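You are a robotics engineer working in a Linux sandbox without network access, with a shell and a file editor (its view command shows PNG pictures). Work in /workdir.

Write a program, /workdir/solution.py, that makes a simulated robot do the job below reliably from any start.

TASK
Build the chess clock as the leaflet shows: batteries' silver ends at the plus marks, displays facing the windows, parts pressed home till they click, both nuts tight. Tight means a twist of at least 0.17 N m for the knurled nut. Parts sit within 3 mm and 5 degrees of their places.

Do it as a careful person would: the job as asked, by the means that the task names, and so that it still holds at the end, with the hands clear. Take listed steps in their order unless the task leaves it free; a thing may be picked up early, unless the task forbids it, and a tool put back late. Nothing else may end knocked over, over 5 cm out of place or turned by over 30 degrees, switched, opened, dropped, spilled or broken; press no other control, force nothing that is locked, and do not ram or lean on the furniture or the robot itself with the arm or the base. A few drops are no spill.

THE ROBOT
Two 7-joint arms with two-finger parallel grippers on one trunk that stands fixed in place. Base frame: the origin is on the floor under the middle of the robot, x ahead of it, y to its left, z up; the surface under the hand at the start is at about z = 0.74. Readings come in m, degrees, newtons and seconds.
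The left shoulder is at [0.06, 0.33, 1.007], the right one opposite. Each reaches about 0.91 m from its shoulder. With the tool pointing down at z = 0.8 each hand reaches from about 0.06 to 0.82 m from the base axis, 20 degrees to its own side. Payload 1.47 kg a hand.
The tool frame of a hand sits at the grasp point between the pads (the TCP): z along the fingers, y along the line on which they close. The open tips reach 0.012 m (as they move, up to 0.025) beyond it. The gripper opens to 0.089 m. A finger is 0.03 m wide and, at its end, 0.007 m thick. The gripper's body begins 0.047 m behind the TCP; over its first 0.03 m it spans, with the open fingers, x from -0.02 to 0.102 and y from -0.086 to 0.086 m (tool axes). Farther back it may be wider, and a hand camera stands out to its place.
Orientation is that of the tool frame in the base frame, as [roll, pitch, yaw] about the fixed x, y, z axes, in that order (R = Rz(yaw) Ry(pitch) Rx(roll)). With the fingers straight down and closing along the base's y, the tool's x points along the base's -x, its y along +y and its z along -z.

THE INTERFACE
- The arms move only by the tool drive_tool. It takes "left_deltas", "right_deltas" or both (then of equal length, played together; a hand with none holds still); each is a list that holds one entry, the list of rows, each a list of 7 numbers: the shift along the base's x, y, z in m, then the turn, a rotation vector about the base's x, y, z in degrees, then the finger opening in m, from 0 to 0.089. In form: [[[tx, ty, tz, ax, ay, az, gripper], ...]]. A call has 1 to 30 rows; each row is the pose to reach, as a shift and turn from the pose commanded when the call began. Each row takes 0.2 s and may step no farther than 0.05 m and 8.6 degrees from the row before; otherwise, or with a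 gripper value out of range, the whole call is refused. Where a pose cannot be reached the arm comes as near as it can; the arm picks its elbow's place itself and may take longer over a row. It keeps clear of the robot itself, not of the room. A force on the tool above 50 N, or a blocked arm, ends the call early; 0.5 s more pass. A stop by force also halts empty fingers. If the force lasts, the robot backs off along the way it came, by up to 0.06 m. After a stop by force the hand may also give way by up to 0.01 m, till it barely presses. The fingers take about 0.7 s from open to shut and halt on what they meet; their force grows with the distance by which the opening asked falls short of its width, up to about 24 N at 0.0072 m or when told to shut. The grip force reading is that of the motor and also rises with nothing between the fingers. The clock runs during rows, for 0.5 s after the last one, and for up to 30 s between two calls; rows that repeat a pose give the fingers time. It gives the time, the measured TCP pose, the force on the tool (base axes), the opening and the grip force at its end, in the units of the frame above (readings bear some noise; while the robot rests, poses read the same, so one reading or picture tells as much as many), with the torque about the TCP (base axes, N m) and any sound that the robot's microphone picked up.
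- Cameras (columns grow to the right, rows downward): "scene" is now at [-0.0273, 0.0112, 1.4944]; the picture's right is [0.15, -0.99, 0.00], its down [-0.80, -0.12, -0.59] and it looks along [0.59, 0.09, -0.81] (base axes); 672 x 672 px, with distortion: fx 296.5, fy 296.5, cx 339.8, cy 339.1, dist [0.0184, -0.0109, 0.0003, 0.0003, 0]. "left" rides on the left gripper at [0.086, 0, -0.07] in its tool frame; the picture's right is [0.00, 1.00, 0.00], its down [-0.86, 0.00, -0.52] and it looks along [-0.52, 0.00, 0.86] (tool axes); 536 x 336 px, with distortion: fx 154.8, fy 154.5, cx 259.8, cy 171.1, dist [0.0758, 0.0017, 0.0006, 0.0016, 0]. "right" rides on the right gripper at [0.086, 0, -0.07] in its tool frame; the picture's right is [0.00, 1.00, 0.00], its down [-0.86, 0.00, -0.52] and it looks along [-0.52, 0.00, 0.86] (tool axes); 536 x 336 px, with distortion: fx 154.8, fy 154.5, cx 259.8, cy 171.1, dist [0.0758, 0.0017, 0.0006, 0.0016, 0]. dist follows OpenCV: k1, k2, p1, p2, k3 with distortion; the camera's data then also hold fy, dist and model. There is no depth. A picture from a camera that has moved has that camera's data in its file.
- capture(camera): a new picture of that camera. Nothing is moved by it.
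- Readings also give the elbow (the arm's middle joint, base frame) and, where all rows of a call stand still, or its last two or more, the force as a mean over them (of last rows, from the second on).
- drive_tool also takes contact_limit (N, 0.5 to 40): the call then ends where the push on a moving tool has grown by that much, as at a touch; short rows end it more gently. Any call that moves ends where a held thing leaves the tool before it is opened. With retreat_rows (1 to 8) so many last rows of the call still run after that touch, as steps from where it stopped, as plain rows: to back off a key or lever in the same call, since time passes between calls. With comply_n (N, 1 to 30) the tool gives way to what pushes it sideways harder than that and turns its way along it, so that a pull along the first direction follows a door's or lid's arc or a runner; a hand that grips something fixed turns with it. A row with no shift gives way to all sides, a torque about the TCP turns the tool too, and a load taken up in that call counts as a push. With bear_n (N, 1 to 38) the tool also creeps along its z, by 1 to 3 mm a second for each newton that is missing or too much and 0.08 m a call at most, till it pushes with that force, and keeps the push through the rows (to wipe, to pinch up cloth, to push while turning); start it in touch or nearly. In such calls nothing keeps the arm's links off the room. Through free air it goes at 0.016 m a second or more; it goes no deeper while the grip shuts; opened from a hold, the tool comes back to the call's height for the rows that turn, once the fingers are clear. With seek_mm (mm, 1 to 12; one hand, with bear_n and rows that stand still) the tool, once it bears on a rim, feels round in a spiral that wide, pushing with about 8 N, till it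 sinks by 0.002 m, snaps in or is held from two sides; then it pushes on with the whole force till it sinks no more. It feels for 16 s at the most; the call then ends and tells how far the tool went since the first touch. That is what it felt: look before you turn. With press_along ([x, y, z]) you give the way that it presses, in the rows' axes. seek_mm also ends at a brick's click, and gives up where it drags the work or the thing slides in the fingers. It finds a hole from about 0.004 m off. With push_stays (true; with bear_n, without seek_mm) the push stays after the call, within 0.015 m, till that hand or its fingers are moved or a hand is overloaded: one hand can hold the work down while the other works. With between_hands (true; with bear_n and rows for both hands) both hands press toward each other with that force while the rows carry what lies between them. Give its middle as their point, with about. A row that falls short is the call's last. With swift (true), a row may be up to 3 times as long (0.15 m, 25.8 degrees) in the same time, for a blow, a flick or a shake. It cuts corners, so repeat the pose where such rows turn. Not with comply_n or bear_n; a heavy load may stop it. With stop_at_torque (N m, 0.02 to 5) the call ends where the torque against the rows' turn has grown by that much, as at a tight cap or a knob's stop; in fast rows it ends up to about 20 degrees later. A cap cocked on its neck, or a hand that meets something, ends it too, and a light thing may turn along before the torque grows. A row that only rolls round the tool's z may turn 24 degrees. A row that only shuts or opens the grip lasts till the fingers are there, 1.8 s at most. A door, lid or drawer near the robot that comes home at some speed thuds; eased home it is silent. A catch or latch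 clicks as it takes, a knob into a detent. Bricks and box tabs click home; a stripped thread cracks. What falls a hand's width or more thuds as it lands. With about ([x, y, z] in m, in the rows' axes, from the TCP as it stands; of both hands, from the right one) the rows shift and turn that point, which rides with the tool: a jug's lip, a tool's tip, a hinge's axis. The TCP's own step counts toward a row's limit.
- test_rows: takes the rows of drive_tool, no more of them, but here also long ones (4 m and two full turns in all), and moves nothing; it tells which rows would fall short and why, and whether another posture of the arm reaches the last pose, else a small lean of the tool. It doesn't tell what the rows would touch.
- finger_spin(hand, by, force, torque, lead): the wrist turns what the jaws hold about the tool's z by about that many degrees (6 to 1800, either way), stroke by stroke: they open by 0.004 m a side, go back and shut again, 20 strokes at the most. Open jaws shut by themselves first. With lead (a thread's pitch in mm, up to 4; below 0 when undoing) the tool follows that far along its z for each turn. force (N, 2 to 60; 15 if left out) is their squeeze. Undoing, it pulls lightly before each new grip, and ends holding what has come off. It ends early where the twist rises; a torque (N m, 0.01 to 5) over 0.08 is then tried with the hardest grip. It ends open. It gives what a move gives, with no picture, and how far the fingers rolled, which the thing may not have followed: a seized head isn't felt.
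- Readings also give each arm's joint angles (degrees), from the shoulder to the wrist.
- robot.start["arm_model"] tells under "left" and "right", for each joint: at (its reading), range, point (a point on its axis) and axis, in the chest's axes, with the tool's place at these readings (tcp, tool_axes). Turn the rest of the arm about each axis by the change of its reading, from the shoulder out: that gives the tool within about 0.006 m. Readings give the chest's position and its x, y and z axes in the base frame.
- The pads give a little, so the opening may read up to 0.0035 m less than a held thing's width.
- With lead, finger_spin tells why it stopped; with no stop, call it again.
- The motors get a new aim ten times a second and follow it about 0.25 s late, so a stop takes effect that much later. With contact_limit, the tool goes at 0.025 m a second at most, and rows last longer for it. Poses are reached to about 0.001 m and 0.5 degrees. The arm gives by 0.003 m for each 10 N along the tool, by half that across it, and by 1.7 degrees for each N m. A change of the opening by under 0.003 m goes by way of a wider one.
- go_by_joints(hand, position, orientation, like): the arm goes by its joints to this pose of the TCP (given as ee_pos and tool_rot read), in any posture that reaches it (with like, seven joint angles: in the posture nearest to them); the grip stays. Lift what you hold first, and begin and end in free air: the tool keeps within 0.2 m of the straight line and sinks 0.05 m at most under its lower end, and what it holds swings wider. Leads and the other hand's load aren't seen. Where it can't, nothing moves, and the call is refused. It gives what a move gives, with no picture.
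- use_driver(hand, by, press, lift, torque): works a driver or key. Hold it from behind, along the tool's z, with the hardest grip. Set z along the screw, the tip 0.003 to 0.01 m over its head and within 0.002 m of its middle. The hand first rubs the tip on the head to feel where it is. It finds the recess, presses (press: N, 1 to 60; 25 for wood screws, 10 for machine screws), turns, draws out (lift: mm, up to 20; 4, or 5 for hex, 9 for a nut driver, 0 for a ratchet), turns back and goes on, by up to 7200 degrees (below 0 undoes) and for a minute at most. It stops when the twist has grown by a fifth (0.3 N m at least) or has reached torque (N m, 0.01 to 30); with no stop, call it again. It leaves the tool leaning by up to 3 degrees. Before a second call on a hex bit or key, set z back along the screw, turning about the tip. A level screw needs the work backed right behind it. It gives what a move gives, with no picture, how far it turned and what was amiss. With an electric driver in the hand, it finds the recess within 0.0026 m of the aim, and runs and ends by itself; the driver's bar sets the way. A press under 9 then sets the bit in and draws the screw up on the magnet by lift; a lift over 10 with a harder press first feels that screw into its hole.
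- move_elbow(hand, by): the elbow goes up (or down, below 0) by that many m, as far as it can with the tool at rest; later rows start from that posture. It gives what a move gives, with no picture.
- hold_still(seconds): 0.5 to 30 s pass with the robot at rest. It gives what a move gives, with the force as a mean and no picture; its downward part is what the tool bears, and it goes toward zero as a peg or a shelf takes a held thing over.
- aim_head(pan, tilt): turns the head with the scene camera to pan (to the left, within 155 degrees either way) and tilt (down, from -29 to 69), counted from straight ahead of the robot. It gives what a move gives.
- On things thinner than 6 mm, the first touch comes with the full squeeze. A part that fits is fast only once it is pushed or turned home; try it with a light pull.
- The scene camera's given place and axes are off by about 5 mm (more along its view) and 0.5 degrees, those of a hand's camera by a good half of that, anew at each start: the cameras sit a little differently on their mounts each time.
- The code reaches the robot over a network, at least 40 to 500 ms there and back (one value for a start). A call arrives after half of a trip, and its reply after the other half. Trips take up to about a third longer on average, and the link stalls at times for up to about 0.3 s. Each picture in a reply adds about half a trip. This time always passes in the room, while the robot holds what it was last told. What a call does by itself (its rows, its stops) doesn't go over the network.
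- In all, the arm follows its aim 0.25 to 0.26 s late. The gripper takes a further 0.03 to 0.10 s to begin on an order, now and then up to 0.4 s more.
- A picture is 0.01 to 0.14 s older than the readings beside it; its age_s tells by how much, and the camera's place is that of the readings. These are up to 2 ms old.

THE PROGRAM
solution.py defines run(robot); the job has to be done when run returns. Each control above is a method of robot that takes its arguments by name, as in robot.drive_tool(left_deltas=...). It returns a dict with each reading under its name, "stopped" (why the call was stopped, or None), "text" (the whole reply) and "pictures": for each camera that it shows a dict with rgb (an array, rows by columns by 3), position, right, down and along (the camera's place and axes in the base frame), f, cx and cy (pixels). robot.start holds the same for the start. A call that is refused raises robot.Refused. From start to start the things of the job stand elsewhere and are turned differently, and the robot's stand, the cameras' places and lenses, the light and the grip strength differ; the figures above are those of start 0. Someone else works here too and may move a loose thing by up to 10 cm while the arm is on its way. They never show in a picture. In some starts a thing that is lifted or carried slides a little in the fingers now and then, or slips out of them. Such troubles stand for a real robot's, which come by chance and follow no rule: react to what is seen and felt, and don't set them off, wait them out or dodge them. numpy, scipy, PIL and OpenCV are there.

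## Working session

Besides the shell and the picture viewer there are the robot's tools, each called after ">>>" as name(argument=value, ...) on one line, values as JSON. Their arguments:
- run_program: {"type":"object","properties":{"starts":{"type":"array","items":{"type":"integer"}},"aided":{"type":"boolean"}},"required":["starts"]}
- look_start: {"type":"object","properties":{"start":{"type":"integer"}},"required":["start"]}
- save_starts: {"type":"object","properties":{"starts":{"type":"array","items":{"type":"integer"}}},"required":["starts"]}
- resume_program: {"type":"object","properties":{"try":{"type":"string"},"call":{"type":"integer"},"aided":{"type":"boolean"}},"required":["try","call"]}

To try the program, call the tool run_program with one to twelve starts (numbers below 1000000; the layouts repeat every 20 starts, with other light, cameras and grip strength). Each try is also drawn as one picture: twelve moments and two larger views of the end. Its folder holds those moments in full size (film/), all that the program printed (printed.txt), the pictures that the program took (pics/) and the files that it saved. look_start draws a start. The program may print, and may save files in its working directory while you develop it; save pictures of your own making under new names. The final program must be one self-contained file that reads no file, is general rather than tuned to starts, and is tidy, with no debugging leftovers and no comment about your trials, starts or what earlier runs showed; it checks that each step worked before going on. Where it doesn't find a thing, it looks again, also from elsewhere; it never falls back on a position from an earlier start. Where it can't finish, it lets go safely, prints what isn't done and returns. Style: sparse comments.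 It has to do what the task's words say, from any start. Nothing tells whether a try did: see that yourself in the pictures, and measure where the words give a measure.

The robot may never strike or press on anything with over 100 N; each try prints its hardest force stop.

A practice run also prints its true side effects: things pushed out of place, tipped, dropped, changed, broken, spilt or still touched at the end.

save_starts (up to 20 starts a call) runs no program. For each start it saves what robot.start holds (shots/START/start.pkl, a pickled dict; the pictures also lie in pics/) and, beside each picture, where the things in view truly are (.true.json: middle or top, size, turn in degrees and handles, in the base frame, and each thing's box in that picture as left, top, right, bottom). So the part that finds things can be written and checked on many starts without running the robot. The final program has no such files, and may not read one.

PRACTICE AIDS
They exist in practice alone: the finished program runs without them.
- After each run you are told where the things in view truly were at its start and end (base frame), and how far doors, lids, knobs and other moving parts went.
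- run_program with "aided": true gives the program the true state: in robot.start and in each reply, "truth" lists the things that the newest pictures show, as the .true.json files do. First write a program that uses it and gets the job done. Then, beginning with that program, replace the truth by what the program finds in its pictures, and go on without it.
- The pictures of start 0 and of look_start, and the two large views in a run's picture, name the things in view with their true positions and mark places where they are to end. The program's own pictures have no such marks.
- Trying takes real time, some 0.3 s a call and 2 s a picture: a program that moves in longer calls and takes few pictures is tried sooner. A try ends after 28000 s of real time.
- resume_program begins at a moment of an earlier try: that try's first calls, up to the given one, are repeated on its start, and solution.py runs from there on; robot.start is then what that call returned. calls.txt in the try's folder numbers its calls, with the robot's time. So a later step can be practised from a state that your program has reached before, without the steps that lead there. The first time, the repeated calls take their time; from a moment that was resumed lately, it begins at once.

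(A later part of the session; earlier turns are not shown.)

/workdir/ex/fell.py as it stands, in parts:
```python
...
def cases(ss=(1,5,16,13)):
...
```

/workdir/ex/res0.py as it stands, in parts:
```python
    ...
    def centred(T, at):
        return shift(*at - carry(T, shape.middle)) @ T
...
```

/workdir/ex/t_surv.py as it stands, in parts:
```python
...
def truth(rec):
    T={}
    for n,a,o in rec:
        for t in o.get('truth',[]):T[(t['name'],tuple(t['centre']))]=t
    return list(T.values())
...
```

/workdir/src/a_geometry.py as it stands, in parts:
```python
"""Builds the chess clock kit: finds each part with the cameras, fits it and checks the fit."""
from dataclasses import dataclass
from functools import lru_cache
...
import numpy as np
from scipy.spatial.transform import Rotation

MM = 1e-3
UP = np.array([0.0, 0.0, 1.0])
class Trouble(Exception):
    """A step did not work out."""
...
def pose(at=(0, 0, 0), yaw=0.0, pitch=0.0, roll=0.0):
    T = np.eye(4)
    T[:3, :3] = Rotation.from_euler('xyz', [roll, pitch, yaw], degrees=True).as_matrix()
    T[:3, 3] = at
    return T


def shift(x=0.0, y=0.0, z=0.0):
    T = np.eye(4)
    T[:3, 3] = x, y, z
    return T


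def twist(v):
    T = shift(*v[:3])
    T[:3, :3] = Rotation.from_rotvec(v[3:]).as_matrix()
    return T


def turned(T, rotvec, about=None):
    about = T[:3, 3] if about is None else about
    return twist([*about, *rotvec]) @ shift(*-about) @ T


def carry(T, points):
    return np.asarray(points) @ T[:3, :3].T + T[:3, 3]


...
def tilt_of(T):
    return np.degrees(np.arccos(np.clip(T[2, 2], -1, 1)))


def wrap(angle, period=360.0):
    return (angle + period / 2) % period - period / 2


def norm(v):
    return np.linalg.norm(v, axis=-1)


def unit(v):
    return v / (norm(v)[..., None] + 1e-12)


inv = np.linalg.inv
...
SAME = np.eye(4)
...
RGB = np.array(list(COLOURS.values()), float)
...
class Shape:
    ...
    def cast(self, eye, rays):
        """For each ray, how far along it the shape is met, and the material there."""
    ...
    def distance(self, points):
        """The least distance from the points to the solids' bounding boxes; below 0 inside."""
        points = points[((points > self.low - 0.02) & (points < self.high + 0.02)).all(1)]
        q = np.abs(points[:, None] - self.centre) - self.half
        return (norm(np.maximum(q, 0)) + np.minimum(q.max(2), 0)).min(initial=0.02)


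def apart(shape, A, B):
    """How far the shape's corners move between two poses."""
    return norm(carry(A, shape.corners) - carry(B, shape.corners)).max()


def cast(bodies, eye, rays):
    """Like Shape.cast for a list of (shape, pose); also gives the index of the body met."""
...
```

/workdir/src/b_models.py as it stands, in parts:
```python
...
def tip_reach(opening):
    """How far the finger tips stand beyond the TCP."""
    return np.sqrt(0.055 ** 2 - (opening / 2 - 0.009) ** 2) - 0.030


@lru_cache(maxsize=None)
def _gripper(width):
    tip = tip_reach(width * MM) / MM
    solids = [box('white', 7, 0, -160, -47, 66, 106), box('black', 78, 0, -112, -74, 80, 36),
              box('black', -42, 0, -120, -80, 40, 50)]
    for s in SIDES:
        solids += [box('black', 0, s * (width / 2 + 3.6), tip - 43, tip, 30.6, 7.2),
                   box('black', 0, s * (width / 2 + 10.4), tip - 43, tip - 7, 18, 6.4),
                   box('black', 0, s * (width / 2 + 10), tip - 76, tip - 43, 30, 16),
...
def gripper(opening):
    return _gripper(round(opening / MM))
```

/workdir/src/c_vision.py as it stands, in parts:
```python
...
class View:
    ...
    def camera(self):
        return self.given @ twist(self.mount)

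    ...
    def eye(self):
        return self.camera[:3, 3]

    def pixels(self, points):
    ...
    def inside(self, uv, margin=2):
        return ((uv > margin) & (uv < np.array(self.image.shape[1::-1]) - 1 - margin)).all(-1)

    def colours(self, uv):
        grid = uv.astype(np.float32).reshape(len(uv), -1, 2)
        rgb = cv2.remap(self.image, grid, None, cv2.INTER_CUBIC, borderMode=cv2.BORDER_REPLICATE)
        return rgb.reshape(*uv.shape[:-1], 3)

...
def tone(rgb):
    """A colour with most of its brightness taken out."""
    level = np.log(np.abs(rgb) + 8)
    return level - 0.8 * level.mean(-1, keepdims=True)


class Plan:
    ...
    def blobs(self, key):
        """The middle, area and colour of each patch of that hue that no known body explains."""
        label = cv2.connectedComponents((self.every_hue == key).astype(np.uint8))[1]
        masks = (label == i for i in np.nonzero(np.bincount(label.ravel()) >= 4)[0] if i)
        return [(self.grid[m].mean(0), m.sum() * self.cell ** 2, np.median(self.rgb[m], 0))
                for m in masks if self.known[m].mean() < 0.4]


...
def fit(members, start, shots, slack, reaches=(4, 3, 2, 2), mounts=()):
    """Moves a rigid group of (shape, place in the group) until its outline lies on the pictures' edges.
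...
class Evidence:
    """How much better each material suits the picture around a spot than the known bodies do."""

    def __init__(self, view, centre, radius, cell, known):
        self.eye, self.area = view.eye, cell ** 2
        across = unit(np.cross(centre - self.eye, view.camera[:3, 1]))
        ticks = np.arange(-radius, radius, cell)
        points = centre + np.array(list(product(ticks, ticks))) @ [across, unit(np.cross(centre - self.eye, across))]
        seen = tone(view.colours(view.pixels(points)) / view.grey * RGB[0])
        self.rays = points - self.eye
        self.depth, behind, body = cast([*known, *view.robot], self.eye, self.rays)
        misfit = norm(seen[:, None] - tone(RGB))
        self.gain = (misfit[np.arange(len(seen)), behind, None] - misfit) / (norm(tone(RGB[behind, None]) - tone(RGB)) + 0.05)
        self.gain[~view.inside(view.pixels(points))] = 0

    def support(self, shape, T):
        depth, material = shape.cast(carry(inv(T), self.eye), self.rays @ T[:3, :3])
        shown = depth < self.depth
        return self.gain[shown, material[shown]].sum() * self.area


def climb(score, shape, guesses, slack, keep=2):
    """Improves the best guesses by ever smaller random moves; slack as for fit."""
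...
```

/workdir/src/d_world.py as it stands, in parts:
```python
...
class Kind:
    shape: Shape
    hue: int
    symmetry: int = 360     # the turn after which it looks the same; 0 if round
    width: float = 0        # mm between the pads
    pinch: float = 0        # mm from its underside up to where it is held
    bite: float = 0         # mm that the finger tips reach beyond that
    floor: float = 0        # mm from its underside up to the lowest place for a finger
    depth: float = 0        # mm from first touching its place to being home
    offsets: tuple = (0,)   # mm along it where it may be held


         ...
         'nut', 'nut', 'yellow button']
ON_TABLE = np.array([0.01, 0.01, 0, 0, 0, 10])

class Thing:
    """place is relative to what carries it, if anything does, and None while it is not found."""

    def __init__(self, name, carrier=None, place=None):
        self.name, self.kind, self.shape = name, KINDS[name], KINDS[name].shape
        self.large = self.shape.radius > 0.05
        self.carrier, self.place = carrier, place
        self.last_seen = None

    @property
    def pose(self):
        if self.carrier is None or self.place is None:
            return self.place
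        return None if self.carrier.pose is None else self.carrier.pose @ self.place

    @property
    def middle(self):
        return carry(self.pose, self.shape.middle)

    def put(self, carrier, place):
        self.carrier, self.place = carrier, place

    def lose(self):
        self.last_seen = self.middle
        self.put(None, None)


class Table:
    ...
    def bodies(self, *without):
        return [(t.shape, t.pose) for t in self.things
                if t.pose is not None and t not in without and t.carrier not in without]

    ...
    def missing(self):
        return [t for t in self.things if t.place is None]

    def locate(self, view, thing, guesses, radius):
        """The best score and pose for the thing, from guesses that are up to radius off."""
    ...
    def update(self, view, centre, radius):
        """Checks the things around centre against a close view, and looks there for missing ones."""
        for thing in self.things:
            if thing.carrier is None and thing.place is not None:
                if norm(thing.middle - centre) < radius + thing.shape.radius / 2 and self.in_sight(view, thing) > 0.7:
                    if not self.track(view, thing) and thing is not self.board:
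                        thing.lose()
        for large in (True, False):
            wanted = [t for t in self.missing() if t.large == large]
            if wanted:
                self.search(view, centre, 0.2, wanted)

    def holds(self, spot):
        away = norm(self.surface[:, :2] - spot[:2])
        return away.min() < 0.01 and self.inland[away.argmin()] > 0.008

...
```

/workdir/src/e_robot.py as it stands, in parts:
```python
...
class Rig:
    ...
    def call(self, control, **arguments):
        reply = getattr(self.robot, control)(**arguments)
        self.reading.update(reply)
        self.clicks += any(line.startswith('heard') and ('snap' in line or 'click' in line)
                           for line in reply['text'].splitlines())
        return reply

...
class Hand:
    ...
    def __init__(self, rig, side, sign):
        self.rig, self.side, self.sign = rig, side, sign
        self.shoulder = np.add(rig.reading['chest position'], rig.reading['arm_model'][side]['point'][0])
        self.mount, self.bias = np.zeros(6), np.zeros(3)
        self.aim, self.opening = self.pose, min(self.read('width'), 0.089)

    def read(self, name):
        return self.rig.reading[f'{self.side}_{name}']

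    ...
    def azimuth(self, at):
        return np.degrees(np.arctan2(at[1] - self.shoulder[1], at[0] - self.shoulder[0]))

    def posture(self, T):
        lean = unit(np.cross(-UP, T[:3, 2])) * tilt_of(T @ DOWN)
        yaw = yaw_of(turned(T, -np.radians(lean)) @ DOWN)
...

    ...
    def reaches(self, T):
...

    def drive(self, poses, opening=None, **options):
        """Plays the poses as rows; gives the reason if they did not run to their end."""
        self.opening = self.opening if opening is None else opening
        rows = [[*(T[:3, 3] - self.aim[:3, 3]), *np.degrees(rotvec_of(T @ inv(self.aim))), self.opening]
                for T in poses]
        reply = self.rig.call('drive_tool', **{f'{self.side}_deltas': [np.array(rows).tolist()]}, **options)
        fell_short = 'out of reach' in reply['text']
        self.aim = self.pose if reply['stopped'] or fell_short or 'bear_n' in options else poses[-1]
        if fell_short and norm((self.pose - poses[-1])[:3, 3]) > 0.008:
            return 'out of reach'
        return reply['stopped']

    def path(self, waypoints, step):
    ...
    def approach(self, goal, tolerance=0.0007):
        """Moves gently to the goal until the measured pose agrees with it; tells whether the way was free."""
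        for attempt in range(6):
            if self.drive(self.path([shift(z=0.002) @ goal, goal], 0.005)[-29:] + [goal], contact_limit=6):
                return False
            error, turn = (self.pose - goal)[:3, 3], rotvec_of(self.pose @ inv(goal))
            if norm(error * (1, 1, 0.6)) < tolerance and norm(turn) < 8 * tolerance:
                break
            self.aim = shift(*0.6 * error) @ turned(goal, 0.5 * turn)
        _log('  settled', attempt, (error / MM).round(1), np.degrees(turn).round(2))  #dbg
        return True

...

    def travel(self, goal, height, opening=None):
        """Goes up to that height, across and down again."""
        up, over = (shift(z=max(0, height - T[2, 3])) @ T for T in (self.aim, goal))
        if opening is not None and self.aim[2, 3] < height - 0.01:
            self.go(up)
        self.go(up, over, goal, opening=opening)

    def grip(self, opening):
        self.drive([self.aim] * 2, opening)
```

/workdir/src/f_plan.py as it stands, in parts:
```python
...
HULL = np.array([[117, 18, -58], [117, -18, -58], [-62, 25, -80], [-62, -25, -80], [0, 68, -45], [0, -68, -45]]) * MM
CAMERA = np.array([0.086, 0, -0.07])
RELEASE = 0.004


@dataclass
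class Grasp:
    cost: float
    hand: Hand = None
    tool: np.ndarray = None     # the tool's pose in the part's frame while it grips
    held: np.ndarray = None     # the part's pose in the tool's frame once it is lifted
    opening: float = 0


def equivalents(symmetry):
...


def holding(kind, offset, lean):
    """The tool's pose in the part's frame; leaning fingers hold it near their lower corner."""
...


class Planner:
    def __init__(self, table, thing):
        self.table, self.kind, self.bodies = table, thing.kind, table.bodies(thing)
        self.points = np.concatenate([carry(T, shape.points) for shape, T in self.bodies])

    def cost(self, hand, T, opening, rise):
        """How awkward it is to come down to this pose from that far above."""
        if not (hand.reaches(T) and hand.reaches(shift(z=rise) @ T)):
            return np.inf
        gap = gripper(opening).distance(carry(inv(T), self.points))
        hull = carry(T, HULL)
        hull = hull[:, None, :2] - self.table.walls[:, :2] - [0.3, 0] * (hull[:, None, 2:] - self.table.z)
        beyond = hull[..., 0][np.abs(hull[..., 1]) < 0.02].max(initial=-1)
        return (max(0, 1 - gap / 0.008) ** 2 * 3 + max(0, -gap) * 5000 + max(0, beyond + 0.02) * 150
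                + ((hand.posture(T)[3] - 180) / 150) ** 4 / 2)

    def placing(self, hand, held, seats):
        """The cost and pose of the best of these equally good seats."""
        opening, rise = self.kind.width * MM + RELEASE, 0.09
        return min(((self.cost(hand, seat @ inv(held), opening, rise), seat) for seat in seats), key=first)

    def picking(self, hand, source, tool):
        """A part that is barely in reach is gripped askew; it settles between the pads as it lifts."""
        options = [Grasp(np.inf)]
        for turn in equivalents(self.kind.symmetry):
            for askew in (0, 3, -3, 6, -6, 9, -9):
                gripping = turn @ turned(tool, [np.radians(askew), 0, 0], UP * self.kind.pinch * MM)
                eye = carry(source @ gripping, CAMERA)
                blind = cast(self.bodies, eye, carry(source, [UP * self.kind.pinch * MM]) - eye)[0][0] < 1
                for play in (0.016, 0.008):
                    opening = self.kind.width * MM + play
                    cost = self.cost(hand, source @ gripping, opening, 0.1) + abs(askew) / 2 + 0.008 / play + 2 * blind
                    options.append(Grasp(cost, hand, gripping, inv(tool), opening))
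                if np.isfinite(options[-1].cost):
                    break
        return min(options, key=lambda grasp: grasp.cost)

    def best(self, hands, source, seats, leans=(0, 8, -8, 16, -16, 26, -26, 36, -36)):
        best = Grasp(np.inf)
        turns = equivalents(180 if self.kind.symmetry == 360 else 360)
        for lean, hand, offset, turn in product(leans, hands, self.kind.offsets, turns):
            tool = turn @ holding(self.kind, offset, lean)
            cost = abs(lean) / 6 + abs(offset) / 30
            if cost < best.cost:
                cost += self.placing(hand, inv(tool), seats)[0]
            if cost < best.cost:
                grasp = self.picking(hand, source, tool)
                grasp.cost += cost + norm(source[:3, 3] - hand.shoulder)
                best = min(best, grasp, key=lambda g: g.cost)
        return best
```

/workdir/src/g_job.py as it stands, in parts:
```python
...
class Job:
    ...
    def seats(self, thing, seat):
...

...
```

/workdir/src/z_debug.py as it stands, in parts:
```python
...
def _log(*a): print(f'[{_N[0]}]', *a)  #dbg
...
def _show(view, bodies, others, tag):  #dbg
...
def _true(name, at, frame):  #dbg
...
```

```bash
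cd /workdir && cp -r src ex/src_014 && python3 - <<'E'
def sub(f,a,b):
    s=open(f).read();assert a in s,(f,a);open(f,'w').write(s.replace(a,b,1))
G,V,W,R,P='src/a_geometry.py','src/c_vision.py','src/d_world.py','src/e_robot.py','src/f_plan.py'
sub(G,'''def apart(shape, A, B):''','''def centred(shape, T, at):
    return shift(*at - carry(T, shape.middle)) @ T


def grounded(shape, T, z):
    return shift(z=z - carry(T, shape.points)[:, 2].min()) @ T


def apart(shape, A, B):''')
sub(G,'''def wrap(angle''','''def lattice(*ticks):
    return np.stack(np.meshgrid(*ticks, indexing='ij'), -1).reshape(-1, len(ticks))


def wrap(angle''')
s=open(V).read();a=s.index('    def __init__(self, view, centre, radius, cell, known):\n        self.eye');b=s.index('    def support(self, shape, T)')
s=s[:a]+'''    def __init__(self, view, centre, radius, cell, known):
        self.eye, self.ahead, self.cell = view.eye, centre - view.eye, cell
        across = unit(np.cross(self.ahead, view.camera[:3, 1]))
        self.axes, self.ticks = np.array([across, unit(np.cross(self.ahead, across))]), np.arange(-radius, radius, cell)
        self.rays = self.ahead + lattice(self.ticks, self.ticks) @ self.axes
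        self.depth, behind, _ = cast([*known, *view.robot], self.eye, self.rays)
        uv = view.pixels(self.eye + self.rays)
        seen, expected = tone(view.colours(uv) / view.grey * RGB[0])[:, None], tone(RGB[behind])[:, None]
        self.gain = (norm(seen - expected) - norm(seen - tone(RGB))) / (norm(expected - tone(RGB)) + 0.05)
        self.gain[~view.inside(uv)] = 0

    def around(self, points, shape):
        """How much of the shape's main colours there is about each point."""
        gain = np.maximum(self.gain[:, shape.material[:2]].max(1) - 0.15, 0).reshape(len(self.ticks), -1)
        rays = points - self.eye
        flat = rays @ self.axes.T * (self.ahead @ self.ahead) / np.maximum(rays @ self.ahead, 1e-6)[:, None]
        return ndimage.map_coordinates(ndimage.gaussian_filter(gain, 2.2), (flat - self.ticks[0]).T / self.cell, order=1)

'''+s[b:].replace('.sum() * self.area','.sum() * self.cell ** 2')
open(V,'w').write(s)
sub(G,'from scipy.spatial','from scipy import ndimage\nfrom scipy.spatial')
sub(V,'''        grid = uv.astype(np.float32).reshape(len(uv), -1, 2)
        rgb = cv2.remap(self.image, grid, None, cv2.INTER_CUBIC, borderMode=cv2.BORDER_REPLICATE)
        return rgb.reshape(*uv.shape[:-1], 3)''','''        rows = np.array_split(uv.astype(np.float32).reshape(1, -1, 2), uv.size // 60000 + 1, 1)
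        rgb = [cv2.remap(self.image, row, None, cv2.INTER_CUBIC, borderMode=cv2.BORDER_REPLICATE) for row in rows]
        return np.hstack(rgb).reshape(*uv.shape[:-1], 3)''')

sub(W,'''        self.last_seen = None
''','''        self.last_seen, self.fallen, self.haunts = None, False, []
''')
sub(W,'''    """place is relative to what carries it, if anything does, and None while it is not found."""''',
'''    """place is relative to what carries it, if anything does, and None while it is not found.

    A fallen thing may lie in any attitude; its haunts are poses that it is likely to drop into.
    """''')
sub(W,'''    def lose(self):
        self.last_seen = self.middle
        self.put(None, None)
''','''    def lose(self, fallen=False):
        self.last_seen, self.fallen = self.middle, fallen
        self.put(None, None)

    def most_upright(self, T):
        """Of the poses that look the same as this one, the most upright."""
        if self.kind.symmetry == 0:
            return T @ pose(yaw=np.degrees(np.arctan2(T[2, 1], T[2, 0])))
        rolls = [np.arctan2(-T[2, 1], T[2, 2])] if self.name == 'battery' else [0, np.pi * (self.name in WALLS)]
        return min((T @ turned(SAME, [roll, 0, 0], self.shape.middle) for roll in rolls), key=tilt_of)
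''')
sub(W,'''ON_TABLE = np.array([0.01, 0.01, 0, 0, 0, 10])''','''WALLS = ('window panel', 'long panel', 'short panel')
ON_TABLE = np.array([0.01, 0.01, 0, 0, 0, 10])
ANY_WAY = np.array([0.01, 0.01, 0.01, 10, 10, 10])''')
sub(W,'''if t.place is None]

    def locate''','''if t.place is None and not t.fallen]

    def locate''')
sub(W,'''            if thing.carrier is None and thing.place is not None:
                if norm''','''            if thing.carrier is None and thing.place is not None and not thing.fallen:
                if norm''')
sub(W,'''    def holds(self, spot):''','''    def trace(self, views, thing, spots):
        """How strong the best sign of a fallen thing is among the spots, and where it is."""
        shape, centre = thing.shape, spots.mean(0)
        radius, cell = norm(spots - centre).max() + shape.radius, np.sort(shape.high - shape.low)[1] / 8
        signs = np.mean([Evidence(view, centre, radius, cell, self.bodies(thing)).around(spots, shape) for view in views], 0)
        patch = (signs >= 0.5 * signs.max()) & (norm(spots - spots[signs.argmax()]) < 1.6 * shape.radius)
        return signs.max(), spots[patch].mean(0)

    def resolve(self, views, thing, spot):
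        """The pose of a thing that lies near the spot in any attitude, or None."""
        shape, known = thing.shape, self.bodies(thing)
        ticks = np.linspace(-1, 1, 31) * (0.04 + shape.radius)
        spot = self.trace(views, thing, lattice(spot[0] + ticks, spot[1] + ticks, self.z + np.arange(0.004, 0.09, 0.004)))[1]
        evidence = [Evidence(view, spot, 1.3 * shape.radius + 0.015, shape.radius / 14, known) for view in views]
        area = np.prod(np.sort(shape.high - shape.low)[1:]) * len(views)
        stride = np.repeat([0.15 + 4 * shape.radius, 1.5], 3)

        def score(T):
            return sum(e.support(shape, T) for e in evidence) / area

        def merit(option):
            bonus, result = option
            points = carry(result.pose, shape.points)
            room = min(points[:, 2].min() - self.z, *(s.distance(carry(inv(T), points)) for s, T in known))
            sunk = max(0, -room - 0.0015) * (bonus < 0.1)
            return bonus + result.support + 0.3 * score(result.pose) + 0.25 * np.log(result.count + 1) - 60 * sunk

        attitudes = [twist([0, 0, 0, *v]) for v in Rotation.random(150, 0).as_rotvec()]
        rough = climb(score, shape, [centred(shape, T, spot) for T in attitudes], 2 * stride * ANY_WAY, 1)[0]
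        spot = carry(rough, shape.middle)
        tumbled = climb(score, shape, [rough] + [centred(shape, T, spot) for T in attitudes], stride * ANY_WAY, 3)
        starts = [(0.1, T, ON_TABLE) for T in thing.haunts] + [(0, T, ANY_WAY) for T in tumbled]
        for pitch, roll in [(0, 0), (90, 0), (180, 0), (-90, 0), (0, 90), (0, -90)][:6 if thing.kind.symmetry else 3]:
            level = max((centred(shape, pose(yaw=yaw, pitch=pitch, roll=roll), spot) for yaw in range(0, 360, 15)), key=score)
            level = climb(score, shape, [level], stride * ANY_WAY * [1, 1, 1, 0, 0, 1], 1)[0]
            starts += [(0.05, grounded(shape, level, self.z), ON_TABLE), (0, level, ANY_WAY)]
        shots = [(view, SAME, known) for view in views]
        options = [(bonus, fit([(shape, SAME)], T, shots, slack)) for bonus, T, slack in starts]
        bonus, best = max(options, key=merit)
        for o in sorted(options, key=merit)[-3:]: _log('  resolve', o[0], round(merit(o), 2), round(o[1].support, 2), o[1].count, round(score(o[1].pose), 2), carry(o[1].pose, shape.middle), round(tilt_of(o[1].pose)), _true(thing.name, carry(o[1].pose, shape.middle), SAME))  #dbg
        for v in views: _show(v, [(shape, best.pose)], known, 'fell')  #dbg
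        if best.support > 0.6 and best.count > 80 and (bonus == 0.1 or score(best.pose) > 0.02):
            return thing.most_upright(best.pose)
        return None

    def holds(self, spot):''')

sub(R,'''        reply = getattr(self.robot, control)(**arguments)
''','''        try:
            reply = getattr(self.robot, control)(**arguments)
        except self.robot.Refused as refusal:
            raise Trouble(f'{control} was refused: {refusal}') from refusal
''')
sub(R,'''        self.aim, self.opening = self.pose, min(self.read('width'), 0.089)
''','''        self.aim, self.opening, self.loaded = self.pose, min(self.read('width'), 0.089), False
''')
sub(R,'''    def drive(self, poses''','''    def strain(self, T):
        """How awkward a pose is in which the hand meets the other one in the air."""
        ahead, outward, up = T[:3, 2] * (1, self.sign, 1)
        if not self.reaches(T) or abs(ahead) > 0.55 or outward > 0.1 or up > 0.1:
            return np.inf
        return ((self.posture(T)[3:5].sum() - 180) / 110) ** 4 + 3 * abs(ahead)

    def drive(self, poses''')
sub(R,'''        if fell_short and norm((self.pose - poses[-1])[:3, 3]) > 0.008:
''','''        if self.loaded and self.read('width') < 0.002:
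            raise Trouble('it has left the fingers')
        if 'left the tool' in (reply['stopped'] or ''):
            return self.drive(self.path(poses[-1:], 0.035)[:30], **options)
        if fell_short and norm((self.pose - poses[-1])[:3, 3]) > 0.008:
''')
sub(R,"self.path([shift(z=0.002) @ goal, goal], 0.005)[-29:]","self.path([goal @ shift(z=-0.002), goal], 0.005)[-29:]")
sub(R,'''    def travel(self, goal''','''    def rests(self):
        """Whether something bears the tool up."""
        self.drive([self.aim] * 4)
        force = np.array(self.read('mean force'))
        return force[2] > 0.55 + 0.2 * norm(force[:2])

    def untwist(self):
        """Brings the upper arm's roll, which drifts from move to move, back to its middle."""
        roll = self.sign * (self.posture(self.aim)[3] - 180)
        like = [float(-self.sign * self.azimuth(self.aim[:3, 3])), 10, 0, 100, 0, 75, float(roll)]
        with suppress(Trouble):
            self.rig.call('go_by_joints', hand=self.side, position=self.read('ee_pos'),
                          orientation=self.read('tool_rot'), like=like)
            self.aim = self.pose

    def travel(self, goal''')
sub(R,'''        up, over = (shift''','''        if abs(self.read('joint angles')[2]) > (70 if self.loaded else 35):
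            self.rise(max(0, height + 0.04 - self.aim[2, 3]))
            self.untwist()
        up, over = (shift''')
sub(R,'''    def grip(self, opening):
''','''    def grip(self, opening):
        self.loaded = False
''')
sub(G,'from dataclasses','from contextlib import suppress\nfrom dataclasses')

sub(P,'''RELEASE = 0.004
''','''RELEASE = 0.004
AWKWARD = 12
''')
sub(P,'''    opening: float = 0
''','''    width: float = 0
    opening: float = 0
''')
sub(P,'''class Planner:
    def __init__(self, table, thing):
        self.table, self.kind, self.bodies = table, thing.kind, table.bodies(thing)
''','''def finger_tips(tool, width):
    return carry(tool, lattice([-0.015, 0.015], [-width / 2 - 0.008, width / 2 + 0.008], [tip_reach(width)]))


def pinches(kind, source):
    """All ways to pinch a part from above as it lies: cost, the tool's pose in the part's frame, and width."""
    down = -source[2, :3]
    axes = [UP] + [pose(yaw=yaw)[:3, 0] for yaw in range(0, 180, 90 if kind.symmetry else 30)]
    for axis, lean in product([a for a in axes if abs(a @ down) < 0.7], (0, 15, -15, 30, -30)):
        frame, across = np.eye(4), unit(np.cross(axis, down))
        frame[:3, :3] = np.stack([across, axis, np.cross(across, axis)], 1) @ pose(pitch=lean)[:3, :3]
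        x, y, z = carry(inv(frame), kind.shape.points).T
        depths = z.min() + np.array([3, 4, 5, 6, 8, 10, 12, 14, 17, 20]) * MM
        for centre, tip in product(np.linspace(x.min() - 0.012, x.max() + 0.012, 25), depths):
            inset = np.minimum(0.015 - np.abs(x - centre), tip - z)
            if inset.max() < 2 * MM:
                continue
            low, high = y[inset > -0.9 * MM].min(), y[inset > -0.9 * MM].max()
            overlap = min(inset[y < low + 0.05 * MM].max(), inset[y > high - 0.05 * MM].max(), 7 * MM)
            if overlap > 2 * MM and 0.003 < high - low < 0.075:
                cost = 0.016 / overlap + abs(lean) / 8 + 6 * abs(axis @ down) + 40 * abs(centre - x.mean())
                tool = frame @ shift(centre, (low + high) / 2, tip - tip_reach(high - low))
                yield from ((cost, tool @ turn, high - low) for turn in equivalents(180))


class Planner:
    def __init__(self, table, thing):
        self.table, self.kind, self.bodies = table, thing.kind, table.bodies(thing)
        self.width = self.kind.width * MM
''')
sub(P,'''        if not (hand.reaches(T) and hand.reaches(shift(z=rise) @ T)):
            return np.inf
        gap = gripper(opening).distance(carry(inv(T), self.points))
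        hull = carry(T, HULL)
''','''        hull = carry(T, HULL)
        if T[2, 2] > -0.65 or hull[:, 2].min() < self.table.z + 0.008:
            return np.inf
        if not (hand.reaches(T) and hand.reaches(shift(z=rise) @ T)):
            return np.inf
        gap = gripper(opening).distance(carry(inv(T), self.points))
''')
sub(P,'''    def placing(self, hand, held, seats):
        """The cost and pose of the best of these equally good seats."""
        opening, rise = self.kind.width * MM + RELEASE, 0.09
        return min(((self.cost(hand, seat @ inv(held), opening, rise), seat) for seat in seats), key=first)
''','''    def placing(self, hand, held, width, seats):
        """The cost and pose of the best of these equally good seats."""
        if finger_tips(inv(held), width)[:, 2].min() < (self.kind.floor - 2) * MM:
            return np.inf, seats[0]
        return min(((self.cost(hand, seat @ inv(held), width + RELEASE, 0.09), seat) for seat in seats), key=first)
''')
sub(P,'''                    opening = self.kind.width * MM + play
''','''                    opening = self.width + play
''')
sub(P,'inv(tool), opening))','inv(tool), self.width, opening))')
sub(P,'self.placing(hand, inv(tool), seats)[0]','self.placing(hand, inv(tool), self.width, seats)[0]')
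sub(P,'''    def best(self, hands, source, seats, leans=(0, 8, -8, 16, -16, 26, -26, 36, -36)):
''','''    def best(self, hands, source, seats, leans=(0, 8, -8, 16, -16, 26, -26, 36, -36)):
        """The best grasp for a part that stands upright."""
''')
s=open(P).read().rstrip('\n')+'''

    def free_holds(self, held, width):
        """The usual holds, deepest first, that are left to the other hand while one holds the part like this."""
        points, holds = gripper(width).points[::3], usual_holds(self.kind)
        for part, margin in ((points[:, 2] > 0, 0.0015), (points[:, 2] < -0.02, 0.007)):
            near = carry(inv(held), points[part])
            holds = [T for T in holds if gripper(self.width).distance(carry(T, near)) > margin]
        return holds

    def rescue(self, hands, source, seats):
        """The best grasp for a part in any attitude: to fit it, else to hand it over, else to get it clear."""
        best = Grasp(np.inf)
        for cost, tool, width in sorted(pinches(self.kind, source), key=first):
            if cost > best.cost:
                break
            T, tips = source @ tool, finger_tips(source @ tool, width)
            if tips[:, 2].min() < self.table.z + 0.0007:
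                continue
            for hand, other in (hands, hands[::-1]):
                onward = self.placing(hand, inv(tool), width, seats[::1 + len(seats) // 6])[0]
                if onward > AWKWARD and cost + AWKWARD < best.cost:
                    holds = self.free_holds(inv(tool), width)[:4]
                    handed = min((self.placing(other, held, self.width, seats[:2])[0] for held in holds), default=np.inf)
                    onward = AWKWARD + (min(handed, 6) if holds else AWKWARD)
                if cost + onward < best.cost and cast(self.bodies, T[:3, 3], tips - T[:3, 3])[0].min() > 1.02:
                    for play in (0.012, 0.006):
                        total = cost + onward + 2 * self.cost(hand, T, width + play, 0.08) + 0.008 / play
                        best = min(best, Grasp(total, hand, tool, inv(tool), width, width + play), key=lambda g: g.cost)
        return best


'''
s=s.replace('''def finger_tips(tool''','''@lru_cache(maxsize=None)
def usual_holds(kind):
    """The part's poses in the tool's frame when it is held straight, ever nearer to the finger tips."""
    return [inv(pose([0, 0, lift * MM], yaw) @ holding(kind, offset, 0)) for lift in (0, 2, 4)[:1 + 2 * (kind.bite > 3)]
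            for offset in kind.offsets for yaw in range(0, 360, 180 if kind.symmetry else 45)]


def finger_tips(tool''')
open(P,'w').write(s)
E
```

```text
(no output)
```

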